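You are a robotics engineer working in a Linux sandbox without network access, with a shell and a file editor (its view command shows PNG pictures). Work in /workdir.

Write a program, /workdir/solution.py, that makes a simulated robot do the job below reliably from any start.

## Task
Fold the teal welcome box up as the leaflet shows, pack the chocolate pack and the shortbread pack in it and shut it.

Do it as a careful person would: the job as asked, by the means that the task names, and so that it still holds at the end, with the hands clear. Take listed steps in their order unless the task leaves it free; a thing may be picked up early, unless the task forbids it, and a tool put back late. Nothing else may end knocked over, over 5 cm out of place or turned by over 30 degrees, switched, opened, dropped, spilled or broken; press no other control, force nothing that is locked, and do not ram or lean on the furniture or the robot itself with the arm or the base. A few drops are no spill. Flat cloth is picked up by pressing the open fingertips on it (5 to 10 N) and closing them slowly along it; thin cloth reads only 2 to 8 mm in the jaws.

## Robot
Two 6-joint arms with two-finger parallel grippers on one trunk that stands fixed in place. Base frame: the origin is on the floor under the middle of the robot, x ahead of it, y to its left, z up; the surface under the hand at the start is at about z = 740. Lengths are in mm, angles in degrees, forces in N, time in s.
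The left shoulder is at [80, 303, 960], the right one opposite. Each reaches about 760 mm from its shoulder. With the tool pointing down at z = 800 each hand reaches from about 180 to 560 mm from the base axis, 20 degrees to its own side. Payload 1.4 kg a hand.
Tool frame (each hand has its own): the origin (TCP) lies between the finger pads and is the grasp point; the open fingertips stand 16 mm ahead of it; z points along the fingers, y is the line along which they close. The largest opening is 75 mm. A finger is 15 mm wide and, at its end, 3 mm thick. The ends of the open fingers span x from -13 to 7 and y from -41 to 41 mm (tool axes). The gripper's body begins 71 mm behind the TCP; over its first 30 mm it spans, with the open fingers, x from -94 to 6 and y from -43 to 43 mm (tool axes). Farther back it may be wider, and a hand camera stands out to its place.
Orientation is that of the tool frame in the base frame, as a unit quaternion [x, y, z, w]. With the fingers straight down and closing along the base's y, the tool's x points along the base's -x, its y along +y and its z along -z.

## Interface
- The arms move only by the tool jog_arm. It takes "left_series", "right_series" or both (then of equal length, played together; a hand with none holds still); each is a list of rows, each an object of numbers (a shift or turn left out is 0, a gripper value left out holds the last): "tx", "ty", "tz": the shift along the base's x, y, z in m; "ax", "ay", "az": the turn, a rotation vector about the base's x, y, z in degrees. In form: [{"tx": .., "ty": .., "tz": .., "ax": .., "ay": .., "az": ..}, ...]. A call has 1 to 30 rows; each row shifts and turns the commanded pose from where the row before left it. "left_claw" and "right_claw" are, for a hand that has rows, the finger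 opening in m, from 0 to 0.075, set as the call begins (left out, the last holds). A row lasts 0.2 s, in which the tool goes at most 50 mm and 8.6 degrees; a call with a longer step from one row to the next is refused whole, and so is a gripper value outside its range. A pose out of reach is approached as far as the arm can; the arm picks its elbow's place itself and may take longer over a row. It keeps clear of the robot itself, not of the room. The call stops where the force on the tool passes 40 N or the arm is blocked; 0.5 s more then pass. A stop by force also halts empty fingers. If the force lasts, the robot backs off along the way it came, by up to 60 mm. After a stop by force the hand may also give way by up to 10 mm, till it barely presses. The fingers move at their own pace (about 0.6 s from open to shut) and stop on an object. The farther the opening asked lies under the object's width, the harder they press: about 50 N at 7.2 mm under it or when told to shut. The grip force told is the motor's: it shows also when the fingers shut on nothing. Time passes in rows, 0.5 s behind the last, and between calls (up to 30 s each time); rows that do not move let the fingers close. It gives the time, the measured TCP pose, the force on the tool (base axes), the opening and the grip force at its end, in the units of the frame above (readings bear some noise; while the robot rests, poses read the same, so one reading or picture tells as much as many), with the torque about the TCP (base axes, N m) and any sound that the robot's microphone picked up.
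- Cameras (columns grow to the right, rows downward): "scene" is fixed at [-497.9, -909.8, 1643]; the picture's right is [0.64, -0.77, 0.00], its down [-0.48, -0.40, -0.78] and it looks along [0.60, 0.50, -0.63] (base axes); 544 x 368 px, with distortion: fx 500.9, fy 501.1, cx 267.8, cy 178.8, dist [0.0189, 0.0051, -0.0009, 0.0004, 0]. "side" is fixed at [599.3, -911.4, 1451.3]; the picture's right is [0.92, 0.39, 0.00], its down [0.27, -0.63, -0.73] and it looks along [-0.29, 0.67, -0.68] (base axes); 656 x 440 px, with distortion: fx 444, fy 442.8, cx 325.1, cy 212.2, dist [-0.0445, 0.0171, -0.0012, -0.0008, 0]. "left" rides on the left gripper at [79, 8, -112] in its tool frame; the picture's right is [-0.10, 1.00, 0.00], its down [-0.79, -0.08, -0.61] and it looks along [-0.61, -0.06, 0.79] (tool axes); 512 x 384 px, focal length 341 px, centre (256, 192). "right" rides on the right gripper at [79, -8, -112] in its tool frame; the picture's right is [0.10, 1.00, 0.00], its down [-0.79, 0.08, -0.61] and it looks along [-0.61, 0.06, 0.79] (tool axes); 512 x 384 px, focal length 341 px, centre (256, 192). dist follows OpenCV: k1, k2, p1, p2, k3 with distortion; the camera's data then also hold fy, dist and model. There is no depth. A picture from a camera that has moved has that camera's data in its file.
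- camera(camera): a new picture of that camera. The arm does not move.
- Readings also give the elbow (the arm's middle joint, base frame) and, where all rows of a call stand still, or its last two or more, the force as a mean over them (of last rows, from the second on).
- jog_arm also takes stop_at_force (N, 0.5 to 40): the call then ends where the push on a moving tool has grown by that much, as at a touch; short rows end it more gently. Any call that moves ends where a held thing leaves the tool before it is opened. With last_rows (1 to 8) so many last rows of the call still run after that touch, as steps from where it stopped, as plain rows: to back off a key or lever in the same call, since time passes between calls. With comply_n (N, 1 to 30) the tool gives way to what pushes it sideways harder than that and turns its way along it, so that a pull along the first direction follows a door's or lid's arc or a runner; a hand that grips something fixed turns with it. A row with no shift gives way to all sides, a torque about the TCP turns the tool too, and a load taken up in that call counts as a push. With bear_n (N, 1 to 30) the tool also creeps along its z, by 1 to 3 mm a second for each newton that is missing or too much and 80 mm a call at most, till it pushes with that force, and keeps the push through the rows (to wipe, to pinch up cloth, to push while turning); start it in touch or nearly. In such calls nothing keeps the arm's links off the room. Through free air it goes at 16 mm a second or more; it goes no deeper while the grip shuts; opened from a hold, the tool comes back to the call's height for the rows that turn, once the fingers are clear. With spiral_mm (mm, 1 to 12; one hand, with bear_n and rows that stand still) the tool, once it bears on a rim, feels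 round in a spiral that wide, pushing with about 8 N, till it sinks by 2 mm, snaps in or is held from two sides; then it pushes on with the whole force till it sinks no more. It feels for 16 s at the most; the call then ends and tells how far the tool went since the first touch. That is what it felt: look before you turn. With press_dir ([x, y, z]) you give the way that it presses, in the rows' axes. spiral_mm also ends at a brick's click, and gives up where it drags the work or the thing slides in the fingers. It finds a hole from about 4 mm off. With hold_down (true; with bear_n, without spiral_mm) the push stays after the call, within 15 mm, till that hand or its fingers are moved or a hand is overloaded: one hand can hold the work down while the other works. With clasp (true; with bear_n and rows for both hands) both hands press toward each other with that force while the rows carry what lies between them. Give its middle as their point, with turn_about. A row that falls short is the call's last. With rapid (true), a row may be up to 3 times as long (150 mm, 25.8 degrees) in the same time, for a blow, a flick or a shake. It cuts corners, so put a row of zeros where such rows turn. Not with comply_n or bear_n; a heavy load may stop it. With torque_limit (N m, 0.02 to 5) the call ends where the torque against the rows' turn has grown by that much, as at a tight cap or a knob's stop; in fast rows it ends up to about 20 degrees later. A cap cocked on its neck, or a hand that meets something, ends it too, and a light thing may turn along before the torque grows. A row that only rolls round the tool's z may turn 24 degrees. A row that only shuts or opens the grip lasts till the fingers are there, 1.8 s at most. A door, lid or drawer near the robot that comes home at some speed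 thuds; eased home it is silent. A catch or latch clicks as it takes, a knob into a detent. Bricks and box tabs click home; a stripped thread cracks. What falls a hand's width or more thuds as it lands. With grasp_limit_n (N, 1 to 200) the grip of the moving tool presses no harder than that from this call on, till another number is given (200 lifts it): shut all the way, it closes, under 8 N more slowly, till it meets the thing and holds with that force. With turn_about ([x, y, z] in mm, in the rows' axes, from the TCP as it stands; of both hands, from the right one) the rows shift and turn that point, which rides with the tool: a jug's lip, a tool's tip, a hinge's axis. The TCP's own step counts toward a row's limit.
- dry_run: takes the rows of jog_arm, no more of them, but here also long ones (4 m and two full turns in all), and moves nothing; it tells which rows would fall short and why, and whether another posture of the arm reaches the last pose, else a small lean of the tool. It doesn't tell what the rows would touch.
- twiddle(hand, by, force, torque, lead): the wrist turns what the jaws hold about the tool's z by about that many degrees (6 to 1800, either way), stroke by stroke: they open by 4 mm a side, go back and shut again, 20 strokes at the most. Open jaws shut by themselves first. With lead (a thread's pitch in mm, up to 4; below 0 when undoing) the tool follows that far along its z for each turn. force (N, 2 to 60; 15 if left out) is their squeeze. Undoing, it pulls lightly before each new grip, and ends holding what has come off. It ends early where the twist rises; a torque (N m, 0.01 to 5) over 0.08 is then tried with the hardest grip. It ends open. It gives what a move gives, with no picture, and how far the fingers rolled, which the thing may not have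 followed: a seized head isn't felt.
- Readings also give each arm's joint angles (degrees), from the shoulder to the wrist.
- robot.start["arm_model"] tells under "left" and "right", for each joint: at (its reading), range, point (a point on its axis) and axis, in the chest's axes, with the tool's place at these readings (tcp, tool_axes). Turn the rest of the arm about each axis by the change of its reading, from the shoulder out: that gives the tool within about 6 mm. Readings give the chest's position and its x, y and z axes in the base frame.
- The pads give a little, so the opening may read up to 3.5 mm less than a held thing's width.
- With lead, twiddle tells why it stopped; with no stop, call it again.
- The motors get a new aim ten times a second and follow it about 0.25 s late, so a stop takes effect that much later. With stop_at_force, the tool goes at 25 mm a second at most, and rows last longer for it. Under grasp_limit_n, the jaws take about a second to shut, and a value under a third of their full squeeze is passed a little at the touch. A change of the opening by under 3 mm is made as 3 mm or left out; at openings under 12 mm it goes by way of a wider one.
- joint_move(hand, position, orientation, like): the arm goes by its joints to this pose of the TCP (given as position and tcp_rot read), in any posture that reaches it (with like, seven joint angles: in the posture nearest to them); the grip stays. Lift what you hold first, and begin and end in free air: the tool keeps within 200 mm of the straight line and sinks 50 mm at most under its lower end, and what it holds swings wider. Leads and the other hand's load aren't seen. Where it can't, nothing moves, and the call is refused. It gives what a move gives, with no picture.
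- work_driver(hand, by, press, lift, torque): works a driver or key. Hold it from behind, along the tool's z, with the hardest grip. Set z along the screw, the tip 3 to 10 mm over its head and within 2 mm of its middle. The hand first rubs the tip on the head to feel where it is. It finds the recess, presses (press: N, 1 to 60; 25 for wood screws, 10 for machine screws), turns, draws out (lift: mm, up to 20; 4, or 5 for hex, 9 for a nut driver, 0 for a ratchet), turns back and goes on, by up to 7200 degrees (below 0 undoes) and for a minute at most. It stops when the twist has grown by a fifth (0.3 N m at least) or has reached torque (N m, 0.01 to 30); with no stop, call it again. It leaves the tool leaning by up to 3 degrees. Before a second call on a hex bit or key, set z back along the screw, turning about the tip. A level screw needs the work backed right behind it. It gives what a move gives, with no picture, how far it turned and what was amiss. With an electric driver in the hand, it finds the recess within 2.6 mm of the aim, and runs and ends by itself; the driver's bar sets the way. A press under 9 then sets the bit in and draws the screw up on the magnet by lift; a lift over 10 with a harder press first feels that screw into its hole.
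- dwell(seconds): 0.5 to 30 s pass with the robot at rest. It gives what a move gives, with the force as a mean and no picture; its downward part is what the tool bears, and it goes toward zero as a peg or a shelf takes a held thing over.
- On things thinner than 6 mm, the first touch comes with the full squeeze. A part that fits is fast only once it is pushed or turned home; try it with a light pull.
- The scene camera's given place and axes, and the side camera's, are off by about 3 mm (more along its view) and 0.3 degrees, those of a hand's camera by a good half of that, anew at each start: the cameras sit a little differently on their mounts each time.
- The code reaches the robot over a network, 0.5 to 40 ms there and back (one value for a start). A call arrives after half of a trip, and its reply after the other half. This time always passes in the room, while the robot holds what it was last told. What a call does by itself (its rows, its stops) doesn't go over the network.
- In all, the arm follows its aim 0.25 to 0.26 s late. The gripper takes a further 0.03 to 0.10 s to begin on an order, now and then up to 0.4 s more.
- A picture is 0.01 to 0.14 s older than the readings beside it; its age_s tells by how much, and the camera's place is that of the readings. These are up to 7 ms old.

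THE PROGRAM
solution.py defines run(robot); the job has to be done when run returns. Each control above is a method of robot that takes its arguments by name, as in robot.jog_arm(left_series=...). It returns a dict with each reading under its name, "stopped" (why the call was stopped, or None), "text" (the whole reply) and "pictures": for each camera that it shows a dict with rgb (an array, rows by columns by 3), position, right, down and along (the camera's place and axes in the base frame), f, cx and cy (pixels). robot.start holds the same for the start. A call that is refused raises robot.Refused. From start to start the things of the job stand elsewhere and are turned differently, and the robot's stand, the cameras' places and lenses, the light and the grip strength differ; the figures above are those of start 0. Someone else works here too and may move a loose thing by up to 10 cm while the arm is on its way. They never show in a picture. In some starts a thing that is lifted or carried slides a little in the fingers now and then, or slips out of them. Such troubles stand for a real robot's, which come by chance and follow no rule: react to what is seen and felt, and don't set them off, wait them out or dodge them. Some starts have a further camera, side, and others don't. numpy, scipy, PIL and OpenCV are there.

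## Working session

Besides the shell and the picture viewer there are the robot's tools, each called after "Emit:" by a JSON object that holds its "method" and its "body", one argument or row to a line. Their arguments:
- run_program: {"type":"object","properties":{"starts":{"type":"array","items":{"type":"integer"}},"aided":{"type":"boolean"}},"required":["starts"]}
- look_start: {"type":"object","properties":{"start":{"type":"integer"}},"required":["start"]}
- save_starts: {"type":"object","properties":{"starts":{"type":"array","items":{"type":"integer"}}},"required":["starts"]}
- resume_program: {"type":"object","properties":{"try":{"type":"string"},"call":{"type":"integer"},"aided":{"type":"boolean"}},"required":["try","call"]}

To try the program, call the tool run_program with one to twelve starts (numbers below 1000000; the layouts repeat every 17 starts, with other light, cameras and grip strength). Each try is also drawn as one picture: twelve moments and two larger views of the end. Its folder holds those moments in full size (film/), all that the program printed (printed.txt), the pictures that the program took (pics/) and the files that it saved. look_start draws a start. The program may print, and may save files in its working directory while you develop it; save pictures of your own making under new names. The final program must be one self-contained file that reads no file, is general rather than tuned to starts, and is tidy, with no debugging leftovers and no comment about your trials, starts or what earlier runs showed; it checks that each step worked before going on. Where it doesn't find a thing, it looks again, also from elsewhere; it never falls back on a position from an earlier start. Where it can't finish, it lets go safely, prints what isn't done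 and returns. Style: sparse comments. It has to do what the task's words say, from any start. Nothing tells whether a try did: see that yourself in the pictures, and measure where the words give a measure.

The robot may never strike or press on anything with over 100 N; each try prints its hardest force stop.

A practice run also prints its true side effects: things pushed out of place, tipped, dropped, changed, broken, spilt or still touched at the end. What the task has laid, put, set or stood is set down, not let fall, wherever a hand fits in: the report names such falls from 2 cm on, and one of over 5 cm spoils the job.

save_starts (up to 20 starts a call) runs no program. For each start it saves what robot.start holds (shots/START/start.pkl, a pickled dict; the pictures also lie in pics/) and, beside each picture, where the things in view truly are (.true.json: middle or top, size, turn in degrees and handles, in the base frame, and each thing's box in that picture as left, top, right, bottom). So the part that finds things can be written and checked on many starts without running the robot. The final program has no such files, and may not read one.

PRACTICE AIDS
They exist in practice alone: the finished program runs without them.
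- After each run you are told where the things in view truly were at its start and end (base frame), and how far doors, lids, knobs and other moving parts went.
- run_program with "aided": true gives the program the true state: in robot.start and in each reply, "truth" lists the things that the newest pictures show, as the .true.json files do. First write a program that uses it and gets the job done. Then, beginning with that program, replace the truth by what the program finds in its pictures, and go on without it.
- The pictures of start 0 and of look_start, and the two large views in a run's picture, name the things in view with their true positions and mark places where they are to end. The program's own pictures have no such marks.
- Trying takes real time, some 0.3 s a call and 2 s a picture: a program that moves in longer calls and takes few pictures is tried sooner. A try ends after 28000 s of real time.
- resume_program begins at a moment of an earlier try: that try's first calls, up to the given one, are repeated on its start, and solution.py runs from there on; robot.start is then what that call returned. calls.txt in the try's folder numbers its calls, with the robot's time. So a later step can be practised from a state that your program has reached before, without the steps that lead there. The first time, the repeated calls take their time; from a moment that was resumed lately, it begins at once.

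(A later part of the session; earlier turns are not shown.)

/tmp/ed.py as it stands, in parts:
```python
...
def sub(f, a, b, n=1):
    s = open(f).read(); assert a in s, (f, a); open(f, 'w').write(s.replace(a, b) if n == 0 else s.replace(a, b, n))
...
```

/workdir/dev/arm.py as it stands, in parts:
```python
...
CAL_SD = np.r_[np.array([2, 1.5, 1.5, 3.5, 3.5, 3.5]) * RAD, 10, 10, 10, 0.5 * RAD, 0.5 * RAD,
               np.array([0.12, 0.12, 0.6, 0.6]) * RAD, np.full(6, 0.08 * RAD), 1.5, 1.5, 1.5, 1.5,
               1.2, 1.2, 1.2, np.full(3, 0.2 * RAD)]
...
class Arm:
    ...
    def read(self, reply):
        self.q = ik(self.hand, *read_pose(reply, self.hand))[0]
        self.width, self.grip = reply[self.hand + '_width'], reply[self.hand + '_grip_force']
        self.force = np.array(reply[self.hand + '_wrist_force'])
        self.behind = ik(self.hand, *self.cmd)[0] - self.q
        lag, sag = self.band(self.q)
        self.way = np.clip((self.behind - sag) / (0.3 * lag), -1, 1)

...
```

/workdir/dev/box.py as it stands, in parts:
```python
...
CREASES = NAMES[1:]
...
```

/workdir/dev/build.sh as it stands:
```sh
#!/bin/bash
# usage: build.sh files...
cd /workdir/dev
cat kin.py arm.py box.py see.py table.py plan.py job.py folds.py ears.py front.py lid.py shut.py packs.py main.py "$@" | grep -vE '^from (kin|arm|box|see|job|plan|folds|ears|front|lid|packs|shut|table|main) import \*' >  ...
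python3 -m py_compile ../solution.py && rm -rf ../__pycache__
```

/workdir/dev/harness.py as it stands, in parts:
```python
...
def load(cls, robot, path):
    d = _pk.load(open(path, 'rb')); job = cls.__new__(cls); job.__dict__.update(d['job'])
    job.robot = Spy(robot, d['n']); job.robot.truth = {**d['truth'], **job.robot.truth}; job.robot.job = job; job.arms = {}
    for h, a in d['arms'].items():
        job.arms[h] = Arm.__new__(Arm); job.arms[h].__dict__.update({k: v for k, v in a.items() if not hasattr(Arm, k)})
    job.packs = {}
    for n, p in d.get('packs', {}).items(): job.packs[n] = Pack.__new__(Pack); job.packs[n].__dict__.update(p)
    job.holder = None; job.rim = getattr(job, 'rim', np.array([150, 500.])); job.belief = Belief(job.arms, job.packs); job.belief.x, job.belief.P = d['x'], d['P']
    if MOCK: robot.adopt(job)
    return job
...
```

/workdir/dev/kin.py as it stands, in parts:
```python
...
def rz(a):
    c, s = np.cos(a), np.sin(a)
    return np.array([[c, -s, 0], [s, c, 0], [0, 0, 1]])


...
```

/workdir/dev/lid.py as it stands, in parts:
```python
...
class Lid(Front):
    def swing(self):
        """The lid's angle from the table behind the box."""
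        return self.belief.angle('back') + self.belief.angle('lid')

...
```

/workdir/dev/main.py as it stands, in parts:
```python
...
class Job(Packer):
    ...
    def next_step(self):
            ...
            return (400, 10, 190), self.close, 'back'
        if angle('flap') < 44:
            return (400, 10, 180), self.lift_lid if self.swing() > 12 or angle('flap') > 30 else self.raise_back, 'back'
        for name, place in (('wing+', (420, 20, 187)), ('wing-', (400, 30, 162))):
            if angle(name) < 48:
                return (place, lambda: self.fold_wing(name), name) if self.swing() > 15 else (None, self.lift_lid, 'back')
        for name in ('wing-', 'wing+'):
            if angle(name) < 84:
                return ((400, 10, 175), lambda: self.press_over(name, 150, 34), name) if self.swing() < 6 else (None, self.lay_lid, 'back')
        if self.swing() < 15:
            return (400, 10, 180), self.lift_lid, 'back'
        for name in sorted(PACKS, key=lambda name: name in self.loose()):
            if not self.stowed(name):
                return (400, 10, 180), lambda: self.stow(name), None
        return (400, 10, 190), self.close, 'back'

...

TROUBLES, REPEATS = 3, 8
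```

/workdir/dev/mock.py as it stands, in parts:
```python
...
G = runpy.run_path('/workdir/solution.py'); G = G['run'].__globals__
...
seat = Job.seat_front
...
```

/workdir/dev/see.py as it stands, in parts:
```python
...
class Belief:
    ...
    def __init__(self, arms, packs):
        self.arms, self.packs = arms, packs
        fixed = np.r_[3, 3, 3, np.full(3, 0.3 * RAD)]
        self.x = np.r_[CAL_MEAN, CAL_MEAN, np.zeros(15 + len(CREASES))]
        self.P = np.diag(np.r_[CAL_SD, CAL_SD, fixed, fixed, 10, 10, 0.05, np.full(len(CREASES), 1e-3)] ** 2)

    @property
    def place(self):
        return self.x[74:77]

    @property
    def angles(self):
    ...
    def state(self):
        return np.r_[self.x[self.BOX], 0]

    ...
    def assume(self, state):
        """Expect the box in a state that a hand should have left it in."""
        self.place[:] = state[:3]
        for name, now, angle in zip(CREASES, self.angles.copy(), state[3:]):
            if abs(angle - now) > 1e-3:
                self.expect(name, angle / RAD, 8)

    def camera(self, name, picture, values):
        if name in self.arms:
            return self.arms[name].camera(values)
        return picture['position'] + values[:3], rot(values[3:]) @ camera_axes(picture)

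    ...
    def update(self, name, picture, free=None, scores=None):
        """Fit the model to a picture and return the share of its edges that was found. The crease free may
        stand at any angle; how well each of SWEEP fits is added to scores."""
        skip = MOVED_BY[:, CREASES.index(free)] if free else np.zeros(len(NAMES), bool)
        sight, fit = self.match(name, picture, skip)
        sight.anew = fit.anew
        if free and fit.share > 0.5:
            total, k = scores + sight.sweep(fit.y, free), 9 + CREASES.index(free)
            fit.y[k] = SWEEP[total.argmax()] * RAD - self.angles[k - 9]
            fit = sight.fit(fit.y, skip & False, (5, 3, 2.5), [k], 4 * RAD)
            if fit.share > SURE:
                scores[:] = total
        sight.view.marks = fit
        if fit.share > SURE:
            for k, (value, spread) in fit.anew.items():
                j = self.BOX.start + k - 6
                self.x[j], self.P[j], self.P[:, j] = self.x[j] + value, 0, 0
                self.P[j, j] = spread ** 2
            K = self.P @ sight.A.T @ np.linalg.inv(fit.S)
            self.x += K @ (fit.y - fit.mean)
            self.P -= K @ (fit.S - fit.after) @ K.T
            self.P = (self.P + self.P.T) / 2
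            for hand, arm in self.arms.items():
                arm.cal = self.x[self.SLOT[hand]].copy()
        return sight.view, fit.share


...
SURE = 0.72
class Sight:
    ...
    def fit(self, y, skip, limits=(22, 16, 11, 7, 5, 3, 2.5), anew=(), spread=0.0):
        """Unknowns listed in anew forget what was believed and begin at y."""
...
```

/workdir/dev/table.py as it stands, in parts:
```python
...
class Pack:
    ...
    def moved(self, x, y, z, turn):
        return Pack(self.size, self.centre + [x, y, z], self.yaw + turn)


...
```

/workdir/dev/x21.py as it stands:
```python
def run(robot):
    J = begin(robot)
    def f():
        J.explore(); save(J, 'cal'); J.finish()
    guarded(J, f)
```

View /tmp/a.png

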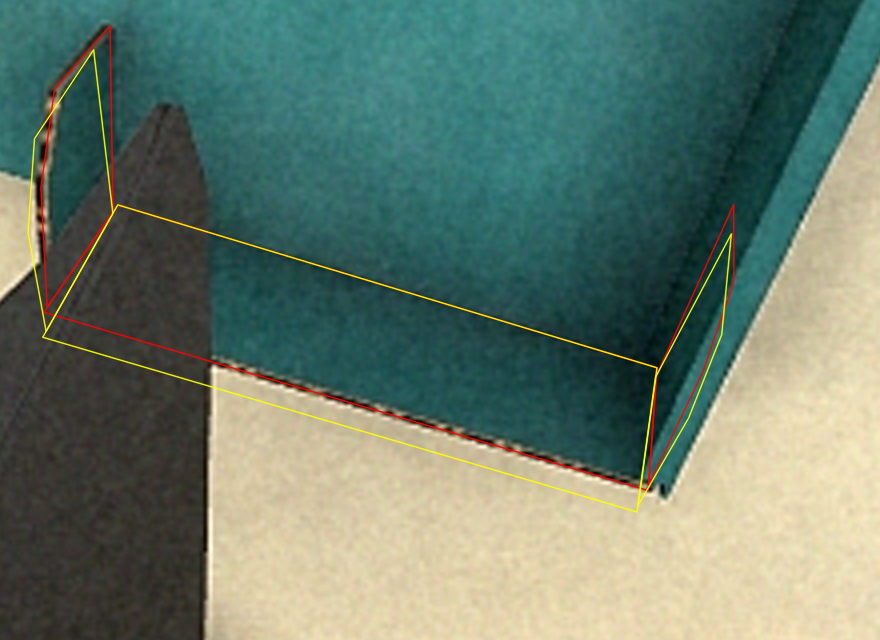

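```bash
cd /workdir; grep -h "^cpu" runs/078*/log.txt; cd dev; cat packs.py; sed -i 's/^TROUBLES, REPEATS = 3, 8/TROUBLES, REPEATS = 5, 9/' main.py; ./build.sh harness.py xb.py x21.py; cd /workdir/dev; timeout 500 python3 mock.py 3 2>&1 | tail -5
```

```text
cpu 100 calls 767 time 1353.7
cpu 84 calls 665 time 1209.3
cpu 144 calls 961 time 1840.4
from shut import *

# ---------------------------------------------------------------- the packs


class Carry:
    """A pack taken across its width and set down at a goal."""

    def __init__(self, pack, goal, hand, flip, lean, shift, laps):
        self.hand, self.pack, self.goal, self.options = hand, pack, goal, (hand, flip, lean, shift, laps)
        along = heading(pack.yaw / RAD)
        self.R = frame(-UP + np.tan(lean * RAD) * along, flip * np.cross(UP, along))
        self.p = pack.centre - np.sign(lean) * shift * along - self.R @ [-3, 0, 8]
        self.p[2] = pack.centre[2] - pack.size[2] / 2 + 4 - self.R[2] @ lowest_corner(self.R, [0])
        self.turn, self.width = (goal.yaw - pack.yaw) % np.pi - laps * np.pi, pack.size[1]
        self.opening = 75 if pack.centre[2] - pack.size[2] / 2 < TABLE + 1 else self.width + 12
        self.cost = abs(lean) / 60 + abs(self.turn) / 20 + shift / 40

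    def load(self, t, height=0.0):
        return self.pack.moved(*(t * (self.goal.centre - self.pack.centre) + height * UP), t * self.turn)

    def pose(self, t, height=0.0):
        R = rz(t * self.turn)
        return self.load(t, height).centre + R @ (self.p - self.pack.centre), R @ self.R

    def outline(self):
        return [(*self.pose(0, height), self.opening, 0 * UP) for height in (0, 60)] + [
            (*self.pose(t, height), self.width + 8, 0 * UP) for t, height in ((0.33, 70), (0.67, 70), (1, 70), (1, 0))]


class Rake(Hold):
    """Shut fingertips set behind a pack's long side, which take it along."""

    def __init__(self, cell, pack, way, shift, turn, lean, spin):
        top = pack.centre[2] + pack.size[2] / 2
        side = np.r_[(pack.centre - unit(way) * pack.size[1] / 2 + shift * heading(pack.yaw / RAD))[:2], top - 12]
        super().__init__(cell, 0, 'left', np.linspace(side, side + way, 9), turn, lean, spin)
        fingers = hand_cloud(0) @ self.R.T + self.p
        self.path -= unit(way) * (((fingers[fingers[:, 2] < top + 3] - side) @ unit(way)).max() + 5)
        self.p, self.way, self.cost = self.path[0], way, abs(shift) / 100 + lean / 100


class Packer(Closer):
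    def sight_pack(self, name, views):
        """Take the best sight of a pack in these views as its place, and tell how good it is."""
        pack, share = max((find_pack(view, name) for view in views if view), key=lambda found: found[1], default=(None, 0))
        if share > 0.3:
            if np.abs(self.in_box(pack.centre)[:2]).max() < 85:
                pack, share = max((find_pack(view, name, TABLE + 2 * HALF) for view in views if view), key=lambda found: found[1])
            self.packs[name] = pack or self.packs.get(name)
        self.note('sight', name and None, name, round(share, 2), self.robot.pack_error(name, pack))
        return share

    def spot_pack(self, name):
        """Look at a pack from close by; where it is not at its place, look round for it."""
        for tries in range(7):
            if name in self.packs and self.sight_pack(name, [self.peer('left', self.packs[name].centre, 210 + 20 * tries)]) > 0.86 - 0.05 * tries:
                return self.packs[name]
            if tries or name not in self.packs:
                at = ((380, 200), (520, 100), (330, -30), (420, 380), (480, -120), (250, 150), (620, 200))[tries]
                self.sight_pack(name, [self.peer('left', at, 360, OVERVIEW), self.belief.view('scene', self.picture('scene'))])
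        raise Trouble(f'the {name} pack is not to be seen')

    def carry(self, name, goal):
        """Move a pack to a goal; one that no hand can take is first raked nearer."""
        pack = self.packs.pop(name)
        moves = self.choose([Carry(pack, goal, hand, flip, lean, shift, laps) for hand in SIGN for flip in (1, -1)
                             for lean in range(-40, 41, 10) for shift in (0, 28) for laps in (0, 1)], ()) if pack.size[2] < 30 else []
        self.packs[name] = pack
        if not moves:
            return self.rake(name)
        move = moves[0]
        hand, arm = move.hand, self.arms[move.hand]
        self.note('carry', None, name, move.options, round(move.fit, 2))
        self.park(OTHER[hand])
        self.travel(hand, *move.pose(0, 60), move.opening)
        self.go(hand, *move.pose(0, 26), 12)
        self.settle(hand, *move.pose(0, 26), 2.5, 3)
        self.go(hand, *move.pose(0), 8)
        self.grip(hand, move.width + 4, 1)
        self.grip(hand, move.width - 3.5)
        self.note('took', hand, arm.grip)
        if arm.grip < 5 or abs(arm.width - move.width + 1.5) > 4:
            self.grip(hand, move.opening)
            raise Trouble(f'the {name} pack was missed')
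        p, R = arm.pose()
        move.p = move.p + np.outer(*[heading(pack.yaw / RAD)] * 2) @ (p - move.p) + UP * (p - move.p)[2]
        try:
            if not self.ferry(name, move, 0, 1):
                self.ferry(name, move, 1, 0)
        except Trouble:
            with suppress(Trouble):
                p, R = arm.pose()
                if arm.grip > 5 and arm.width > 40 and p[2] > move.p[2] + 8:
                    self.go(hand, np.r_[p[:2], move.p[2]], R, 5, stop_at_force=12)
            raise
        self.grip(hand, move.width + 8, 2)
        p, R = arm.pose()
        self.go(hand, p + 75 * UP, R, 12)

    def ferry(self, name, move, start, end):
        """Take the held pack low over what lies on its way and set it down; tell whether it came right down."""
        hand = move.hand
        del self.packs[name]
        things = self.space(hand, ()).things.data
        steps = np.linspace(start, end, int(max(np.linalg.norm(move.goal.centre - move.pack.centre) / 18, abs(move.turn) / RAD / 6)) + 2)
        under = [(np.abs((things - load.centre) @ rz(load.yaw))[:, :2] < load.size[:2] / 2 + 30).all(1) & (things[:, 2] < TABLE + 60)
                 for load in map(move.load, steps)]
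        heights = [things[near, 2].max(initial=TABLE) - TABLE + 17 for near in under]
        self.packs[name] = move.load(start)
        self.go(hand, *move.pose(start, heights[0]), 10, force=UP)
        for part in np.array_split(np.arange(len(steps)), len(steps) // 5 + 1):
            self.packs[name] = move.load(steps[part[len(part) // 2]])
            self.follow({hand: [move.pose(steps[k], max(heights[max(k - 1, 0):k + 2])) for k in part]}, force={hand: UP}, rest=0)
        self.packs[name] = move.load(end)
        for height in (heights[-1], 8):
            self.go(hand, *move.pose(end, height), 10, force=UP)
            self.settle(hand, *move.pose(end, height), 2.5, 3)
        self.go(hand, *move.pose(end, -2), 5, force=-UP)
        self.note('carried', hand, self.arms[hand].grip, self.arms[hand].pose()[0][2] - move.pose(end)[0][2])
        return self.arms[hand].pose()[0][2] < move.pose(end, 12)[0][2]

    def rake(self, name):
        """Rake a pack toward the left hand's reach; one that stands on its edge falls flat by that."""
        pack = self.packs.pop(name)
        aside = heading(pack.yaw / RAD + 90)
        aside *= np.sign(aside @ ([350, 250, TABLE] - pack.centre))
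        ways = [far * aside for far in (70, 45, 25) if self.has_room(pack.moved(*(far * aside), 0), 6)][:1]
        rakes = self.choose([Rake(self, pack, way, shift, turn, lean, spin) for way in ways for shift in (-40, -20, 0, 20, 40)
                             for turn in (-30, 0, 30) for lean in (0, 20, 35, 42, 48) for spin in (90, 180, 270)], ())
        self.packs[name] = pack
        if not rakes:
            raise Trouble(f'the {name} pack is out of reach')
        self.note('pull', None, name, rakes[0].way, rakes[0].options, round(rakes[0].fit, 2), rakes[0].cost)
        self.park('right')
        self.slide(rakes[:1])
        self.packs[name] = pack.moved(*(0.7 * rakes[0].way), 0)

    def has_room(self, pack, gap):
        """Whether a pack would lie on the table and clear of all else."""
        corners = pack.corners()
        others = cKDTree(np.vstack([self.fixtures, box_cloud(self.belief.place, self.belief.angles)] +
                                   [surface(other.corners(), 6) for other in self.packs.values() if other.size[0] != pack.size[0]]))
        return corners[:, 0].min() > self.rim[0] + 8 and corners[:, 1].max() < self.rim[1] - 8 and others.query(surface(corners, 12))[0].min() > gap

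    def clear_table(self):
        """Put the packs aside, out of the way of the folding."""
        for _ in range(8):
            names = [name for name, pack in self.packs.items() if pack.corners()[:, 1].min() < 235]
            if not names:
                return
            name = max(names, key=lambda name: self.packs[name].centre[1])
            self.spot_pack(name)
            size = PACKS[name]
            goals = [Pack(size, [x, y, TABLE + size[2] / 2], 0) for y in (330, 305, 280, 268, 400) for x in (350, 490, 400, 440, 300)]
            goals = [goal for goal in goals if self.has_room(goal, 24)]
            if not goals:
                raise Trouble(f'there is no room for the {name} pack')
            self.carry(name, goals[0])
            self.spot_pack(name)
        raise Trouble('the packs stay in the way')

    def stowed(self, name):
        corners = self.in_box(self.packs[name].corners())
        return self.packs[name].size[2] < 30 and np.abs(corners[:, 0]).max() < 80 and -63 < corners[:, 1].min() and corners[:, 1].max() < 72

    def stow(self, name):
        """Lay a pack in the tray, in that half which the other leaves free."""
        others = [self.in_box(pack.centre) for other, pack in self.packs.items() if other != name and other not in self.loose()]
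        self.locate('left')
        pack = self.spot_pack(name)
        if not self.stowed(name):
            x = -37 * (np.sign(others[0][0]) if others else 1 if name in self.loose() else -np.sign(self.in_box(pack.centre)[0]))
            self.carry(name, Pack(PACKS[name], self.spot(x, 4, 2 * HALF + PACKS[name][2] / 2), self.belief.place[2] + np.pi / 2))
            self.spot_pack(name)


OVERVIEW = (-0.55, 0, 0.83)
Traceback (most recent call last):
  File "/workdir/dev/mock.py", line 38, in <module>
    seat = Job.seat_front
           ^^^^^^^^^^^^^^
AttributeError: type object 'Job' has no attribute 'seat_front'. Did you mean: 'stand_front'?
```

```bash
cd /workdir/dev; cat table.py plan.py; sed -n 25,50p mock.py
```

```text
from see import *

# ---------------------------------------------------------------- the leaflet, the table and the packs

SLOPE = np.array([0.5, 0, 0.866])
DRAWINGS = [(u, w) for w in (221, 134) for u in (-150, -50, 52, 150)] + [(-100, 46), (100, 46)]
MARGINS = [(u, w) for w in (180, 92) for u in (-150, -50, 50, 150)] + [(-180, 46), (0, 46), (180, 46)]
PACKS = {'chocolate': (115.0, 50.0, 19.0), 'shortbread': (110.0, 52.0, 21.0)}


def on_leaflet(places, points):
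    """Points of the leaflet (to the right, up its slope) in the room; a place is the middle of its foot and its turn."""
    u, w = np.array(points, float).T
    c, s = np.cos(places[..., 2:]), np.sin(places[..., 2:])
    x, y = SLOPE[0] * w, -u
    return np.stack([places[..., :1] + c * x - s * y, places[..., 1:2] + s * x + c * y, TABLE + 4 + SLOPE[2] * w + 0 * c], -1)


def find_leaflet(views):
    """The leaflet's place by its teal drawings, and how well they match, up to 1."""
    points = [(u + du, w + dw) for u, w in DRAWINGS for du, dw in ((-16, 6), (16, -6))] + MARGINS
    weights = np.r_[np.full(2 * len(DRAWINGS), 0.5 / len(DRAWINGS)), np.full(len(MARGINS), -1.5 / len(MARGINS))]
    tints = [cv2.GaussianBlur(np.clip((view.teal - np.median(view.teal) - 0.03) / 0.08, 0, 1) * (view.hidden == 0), (0, 0), 1.5) for view in views]

    def match(places):
        spots, total = on_leaflet(places, points), 0
        for view, tint in zip(views, tints):
            uv, depth = view.project(spots)
            total = total + (sample(tint, uv) * view.inside(uv, depth)) @ weights
        return total / len(views)

    def around(place, steps, counts):
        return place + (np.indices(2 * np.array(counts) + 1).reshape(3, -1).T - counts) * steps
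    coarse = np.vstack([places[np.argsort(match(places))[-3:]] for places in
                        (around([680, -150, turn * RAD], (12, 12, 0), (24, 48, 0)) for turn in range(-48, 49, 6))])
    fine = np.vstack([around(place, (3, 3, 1.5 * RAD), (4, 4, 3)) for place in coarse[np.argsort(match(coarse))[-6:]]])
    scores = match(fine)
    return fine[scores.argmax()], scores.max()


def leaflet_corners(place):
    face = on_leaflet(place, [(u, w) for u in (-210, 210) for w in (0, 300)])
    return np.vstack([face, face[::2] + rz(place[2]) @ [195, 0, 0]])


def balanced(view):
    """The picture's three colours, each as a share of the table's."""
    uv, depth = view.project(table_grid()[95:165, 140:310])
    colours = sample(view.rgb, uv)[view.inside(uv, depth) & (sample(view.hidden, uv) == 0)] + 2
    beige = colours[(np.abs(colours[:, 1:] / colours[:, :1] - [0.88, 0.68]) < [0.1, 0.14]).all(1) & (colours[:, 0] > 50)]
    return np.moveaxis((view.rgb + 2) / (np.median(beige, 0) if len(beige) > 30 else [160, 143, 112]), -1, 0)


def from_above(view, image, z=TABLE):
    """An image of votes laid on the table's grid."""
    uv, depth = view.project(table_grid(z))
    return sample(np.float32(image), uv) * (view.inside(uv, depth) & (sample(view.hidden, uv) == 0))


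def find_rim(views):
    """How near and how far to the left the table top reaches, as far as the views show it."""
    votes = 0
    for view in views:
        red, green, blue = balanced(view)
        beige = (np.abs(blue / red - 0.97) < 0.14) & (np.abs(green / red - 1) < 0.06) & (red > 0.35)
        votes = votes + from_above(view, np.where(beige, 1, np.where(view.teal > view.level, 0, -1)))
    top = cv2.morphologyEx(np.uint8(votes > 0), cv2.MORPH_OPEN, np.ones((5, 5), np.uint8))
    near = [np.argmax(column) for column in top.T[150:310] if column.any()]
    left = [len(row) - 1 - np.argmax(row[::-1]) for row in top[95:165] if row.any()]
    return GRID_ORIGIN + GRID_STEP * np.array([np.percentile(near, 25), np.median(left)]) if near and left else None


class Pack:
    def __init__(self, size, centre, yaw):
        self.size, self.centre, self.yaw = np.array(size, float), np.array(centre, float), yaw

    def corners(self, margin=0.0):
        return cuboid(-self.size / 2 - margin, self.size / 2 + margin) @ rz(self.yaw).T + self.centre

    def moved(self, x, y, z, turn):
        return Pack(self.size, self.centre + [x, y, z], self.yaw + turn)


def pack_votes(view, name):
    red, green, blue = balanced(view) * np.array([1, 0.89, 0.7])[:, None, None]
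    hue, depth = (green - blue) / np.maximum(red - blue, 0.02), (red - blue) / (red + blue)
    found = (hue > 0.15) & (hue < 0.52) & (depth > 0.16) & (red < 0.85) if name == 'chocolate' else (hue > 0.53) & (hue < 0.9) & (depth > 0.36)
    found = cv2.morphologyEx(cv2.medianBlur(np.uint8(found), 3), cv2.MORPH_CLOSE, np.ones((7, 7), np.uint8))
    return np.where(view.hidden > 0, 0, 2.0 * found - 1).astype(np.float32)


def find_pack(view, name, floor=TABLE):
    """A pack as it lies flat or on its edge in a view, and the share of it that shows in its colour; or None and 0."""
    votes = pack_votes(view, name)
    length, width, height = PACKS[name]
    grid = from_above(view, votes, floor + 0.7 * height)
    grid[(table_grid()[..., 0] > 800) | (np.abs(table_grid()[..., 1]) > 620)] = -1
    _, labels, stats, _ = cv2.connectedComponentsWithStats(np.uint8(grid > 0))
    areas = stats[1:, 4] * GRID_STEP ** 2
    if not len(areas) or areas.max() < 1000:
        return None, 0.0
    cells = np.argwhere(labels == 1 + np.abs(np.log(areas / 7000)).argmin()) * GRID_STEP + GRID_ORIGIN
    axis = np.linalg.eigh(np.cov(cells.T))[1][:, 1]

    def covered(pack):
        image = np.zeros(votes.shape, np.uint8)
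        view.fill(image, pack.corners(), hull=True)
        return votes[image > 0]
    fits = []
    for size in ((length, width, height), (length, height, width)):
        pack = Pack(size, [*cells.mean(0), floor + size[2] / 2], np.arctan2(axis[1], axis[0]))
        score = covered(pack).sum()
        for step in (16, 8, 4, 2, 1, 0.5):
            for _ in range(6):
                c, s = step * np.cos(pack.yaw), step * np.sin(pack.yaw)
                tries = [pack.moved(*(sign * np.array(move))) for move in ((c, s, 0, 0), (-s, c, 0, 0), (0, 0, 0, step / 50)) for sign in (1, -1)]
                scores = [covered(other).sum() for other in tries]
                if max(scores) <= score:
                    break
                pack, score = tries[np.argmax(scores)], max(scores)
        fits.append((score * (1.0 if fits else 1.08), pack))
    score, pack = max(fits, key=lambda fit: fit[0])
    uv, depth = view.project(pack.corners())
    return pack, (covered(pack) > 0).sum() / max(cv2.contourArea(cv2.convexHull(np.float32(uv))), len(covered(pack)), 1)
from table import *
from functools import lru_cache
from scipy.spatial import ConvexHull, cKDTree

# ---------------------------------------------------------------- room to move


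def surface(corners, step):
    points = [corners]
    for a, b, c in corners[ConvexHull(corners).simplices]:
        n = int(max(np.linalg.norm(b - a), np.linalg.norm(c - a), np.linalg.norm(c - b)) / step) + 1
        i, j = np.indices((n + 1, n + 1)).reshape(2, -1)
        points.append(a + (np.outer(i, b - a) + np.outer(j, c - a))[i + j <= n] / n)
    points = np.vstack(points)
    return points[np.unique(np.round(points / step), axis=0, return_index=True)[1]]


@lru_cache(None)
def hand_cloud(width):
    return np.vstack([surface(piece, 6 if k in (0, 4) else 14) for k, piece in enumerate(hand_pieces(width))])


PANEL_CLOUDS = []
for _k in range(len(NAMES)):
    _cells = np.argwhere(BLANK[::5 * FINE, ::5 * FINE] == _k)[:, ::-1] * 5.0 - [160, 210]
    PANEL_CLOUDS.append(np.vstack([np.c_[_cells, np.zeros(len(_cells))], EDGE_POINT[EDGE_PANEL == _k]]))


def box_cloud(place, angles):
    return np.vstack([c @ R.T + t for c, R, t in zip(PANEL_CLOUDS, *panel_frames(place, angles))])


def box_distance(points, corners):
    return np.linalg.norm(np.maximum(np.maximum(corners.min(0) - points, points - corners.max(0)), 0), axis=1).min()


MAST = cuboid((-60, -50, 0), (45, 50, 1500))
NOTHING = np.array([[3000, 0, 1000.0]])


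class Space:
    """What one hand has to keep clear of."""

    def __init__(self, arm, other, postures, things, brushed, fixtures):
        """postures: the joint angles and openings that the other arm has or will have."""
        self.arm = arm
        poses = [(*real_fk(other.hand, q, other.cal), width) for q, width in postures]
        self.other_hand = cKDTree(np.vstack([hand_cloud(round(width)) @ R.T + p for p, R, width in poses]))
        self.other_arm = cKDTree(np.vstack([arm_spine(other.hand, q) for q, _ in postures]))
        self.things, self.brushed, self.fixtures = cKDTree(things), cKDTree(brushed), cKDTree(fixtures)

    def guarded(self, q, width):
        """Distance of a commanded pose from where the robot's own guard would hold it back."""
        p, R = fk(self.arm.hand, q)
        local = hand_cloud(round(width))
        return min(box_distance(local[local[:, 0] < 8] @ R.T + p, PLATFORM) - 43,
                   box_distance(local[local[:, 0] >= 8] @ R.T + p, PLATFORM) - 29)

    def rate(self, poses):
        """How well the hand fits into these poses (position, axes, opening, push): 1 is roomy, under 0 it does not."""
        solved = [self.arm.solve(*pose[:2]) for pose in poses]
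        marks = [min(margin for _, margin in solved) / RAD - 6]
        if marks[0] < 0 or max(np.abs(a[0] - b[0]).max() for a in solved for b in solved) > 3.3:
            return -1.0
        work = rest = guard = np.inf
        for (p, R, width, push), (q, _) in zip(poses, solved):
            local = hand_cloud(round(width))
            cloud = local @ R.T + p
            upper = cloud[local[:, 2] < -20]
            work = min(work, self.things.query(cloud, distance_upper_bound=20)[0].min(),
                       self.brushed.query(upper, distance_upper_bound=20)[0].min(), upper[:, 2].min() - TABLE)
            rest = min(rest, self.gaps(q, width)[1])
            lead = self.arm.strain(q, push)
            guard = min(guard, self.guarded(q, width), self.guarded(q + lead, width))
            marks.append(min((q + lead - Q_LO).min(), (Q_HI - q - lead).min()) / RAD - 3)
        self.marks = np.array([min(marks) / 16, (work - 4) / 14, (rest - 10) / 25, (guard - 8) / 20])
        return min(self.marks.min(), 1)

    def gaps(self, q, width):
        """Distances to the work and the table, and to the robot and the furniture."""
        p, R = real_fk(self.arm.hand, q, self.arm.cal)
        cloud, spine = hand_cloud(round(width)) @ R.T + p, arm_spine(self.arm.hand, q)

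        def near(tree, points, bound=70):
            return min(tree.query(points, distance_upper_bound=bound)[0].min(), bound)
        work = min(near(self.things, cloud), cloud[:, 2].min() - TABLE)
        rest = min(near(self.other_hand, cloud), near(self.other_arm, cloud, 112) - 42, near(self.other_hand, spine, 112) - 42,
                   near(self.other_arm, spine, 154) - 84, near(self.fixtures, cloud), near(self.fixtures, spine, 112) - 42,
                   box_distance(cloud, PLATFORM) - 12, self.guarded(q, width) + 15, box_distance(cloud, MAST), box_distance(spine, MAST) - 42)
        return work, rest


def joint_line(hand, a, b, step=40.0, turn=7.0):
    reach = np.linalg.norm(jacobian(hand, (a + b) / 2) @ (b - a) * [1, 1, 1, 0, 0, 0])
    n = int(np.ceil(max(reach / step, np.abs(b - a).max() / RAD / turn, 1)))
    return [a + (b - a) * (k + 1) / n for k in range(n)]


def frame(z, y):
    """Tool axes with the fingers along z and closing as nearly along y as can be."""
    z = unit(z)
    y = unit(y - z * (z @ y))
    return np.c_[np.cross(y, z), y, z]


def heading(degrees):
    return np.array([np.cos(degrees * RAD), np.sin(degrees * RAD), 0])


def leaning(toward, lean, spin):
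    """Tool axes: fingers down with the camera on the side spin, then tipped by lean so that they point toward a heading."""
    return rot(np.cross(heading(toward), UP) * lean * RAD) @ rz((spin - 180) * RAD) @ DOWN
Job = G['Job']
def explore(J):
    m.adopt(J)
    T = {t['name']: t for f in glob.glob(f'/workdir/shots/{S}/pics/*.true.json') for t in json.load(open(f))['things']}
    b = T['teal welcome box']; J.belief.place[:] = [*b['centre'][:2], b['yaw'] * G['RAD']]
    J.fixtures = G['surface'](G['leaflet_corners'](pickle.load(open('/workdir/dev/leaflets.pkl', 'rb'))[S]), 12)
    J.rim = np.array([270 if S in (1, 2, 4, 5, 8, 11, 12, 16) else 160, 352.])
    J.belief.P *= 0.01
    for n, size in G['PACKS'].items(): t = T[n + ' pack']; J.packs[n] = G['Pack'](size, t['centre'], t['yaw'] * G['RAD'])
    J.park('left'); J.park('right')
Job.explore = explore
Job.spot_pack = lambda J, name: J.packs[name]
Job.survey = lambda J, *a, **k: True
seat = Job.seat_front
def seat2(J): seat(J); J.heard += 'click click'
Job.seat_front = seat2
pry = Job.pry
def pry2(J, name, rest): pry(J, name, rest); J.belief.expect(name, 26, 1)
Job.pry = pry2
try: G['run'](m)
finally: print(S, 'mock calls', m.n, 'sim', round(m.t), 'real', round(time.time() - t))
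```

```bash
cd /workdir/dev; cat /tmp/ed.py; python3 - <<'E'
exec(open('/tmp/ed.py').read())
sub('see.py','''        self.place[:] = state[:3]
        for name, now''','''        before, self.place[:] = self.place.copy(), state[:3]
        self.take_packs_along(before)
        for name, now''')
sub('see.py','''    def camera(self, name, picture, values):''','''    def take_packs_along(self, before):
        for name, pack in self.packs.items():
            offset, turn = pack.centre - [*before[:2], 0], self.place[2] - before[2]
            if np.abs(offset @ rz(before[2]))[:2].max() < 80:
                self.packs[name] = pack.moved(*(rz(turn) @ offset + [*self.place[:2], 0] - pack.centre), turn)

    def camera(self, name, picture, values):''')
sub('see.py','''        if fit.share > SURE:
            for k, (value, spread) in fit.anew.items():''','''        if fit.share > SURE:
            before = self.place.copy()
            for k, (value, spread) in fit.anew.items():''')
sub('see.py','''            self.P = (self.P + self.P.T) / 2
''','''            self.P = (self.P + self.P.T) / 2
            self.take_packs_along(before)
''')
sub('see.py','''        self.P = np.diag(np.r_[CAL_SD, CAL_SD, fixed, fixed, 10, 10, 0.05, np.full(len(CREASES), 1e-3)] ** 2)
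''','''        self.P = np.diag(np.r_[CAL_SD, CAL_SD, fixed, fixed, 10, 10, 0.05, np.full(len(CREASES), 1e-3)] ** 2)
        self.calibrate()

    def calibrate(self):
        for hand, arm in self.arms.items():
            arm.cal = self.x[self.SLOT[hand]].copy()
''')
sub('see.py','''            self.take_packs_along(before)
            for hand, arm in self.arms.items():
                arm.cal = self.x[self.SLOT[hand]].copy()
''','''            self.take_packs_along(before)
            self.calibrate()
''')
sub('main.py',"if self.swing() < 6 else","if self.swing() < 9 else")
sub('harness.py',"job.belief.x, job.belief.P = d['x'], d['P']","job.belief.x, job.belief.P = d['x'], d['P']; job.belief.calibrate()")
sub('mock.py','''seat = Job.seat_front
def seat2(J): seat(J); J.heard += 'click click'
Job.seat_front = seat2''','''seat = Job.press_home
def seat2(J, *a): seat(J, *a); J.heard += 'click click'
Job.press_home = seat2
Job.review = lambda J, hand, names, shapes: J.belief.assume(G['shaped'](J.belief.state, dict(zip(names, shapes[-1]))))''')
E
./build.sh harness.py xb.py x21.py; timeout 550 python3 mock.py 3 2>&1 | tail -5; tail -5 /tmp/mock/log.txt
```

```text
import os
os.chdir('/workdir/dev')
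def sub(f, a, b, n=1):
    s = open(f).read(); assert a in s, (f, a); open(f, 'w').write(s.replace(a, b) if n == 0 else s.replace(a, b, n))
def cut(f, a, b, new=''):
    s = open(f).read(); i = s.index(a); j = s.index(b, i) if b else len(s); open(f, 'w').write(s[:i] + new + s[j:])
3 mock calls 540 sim 822 real 111
```

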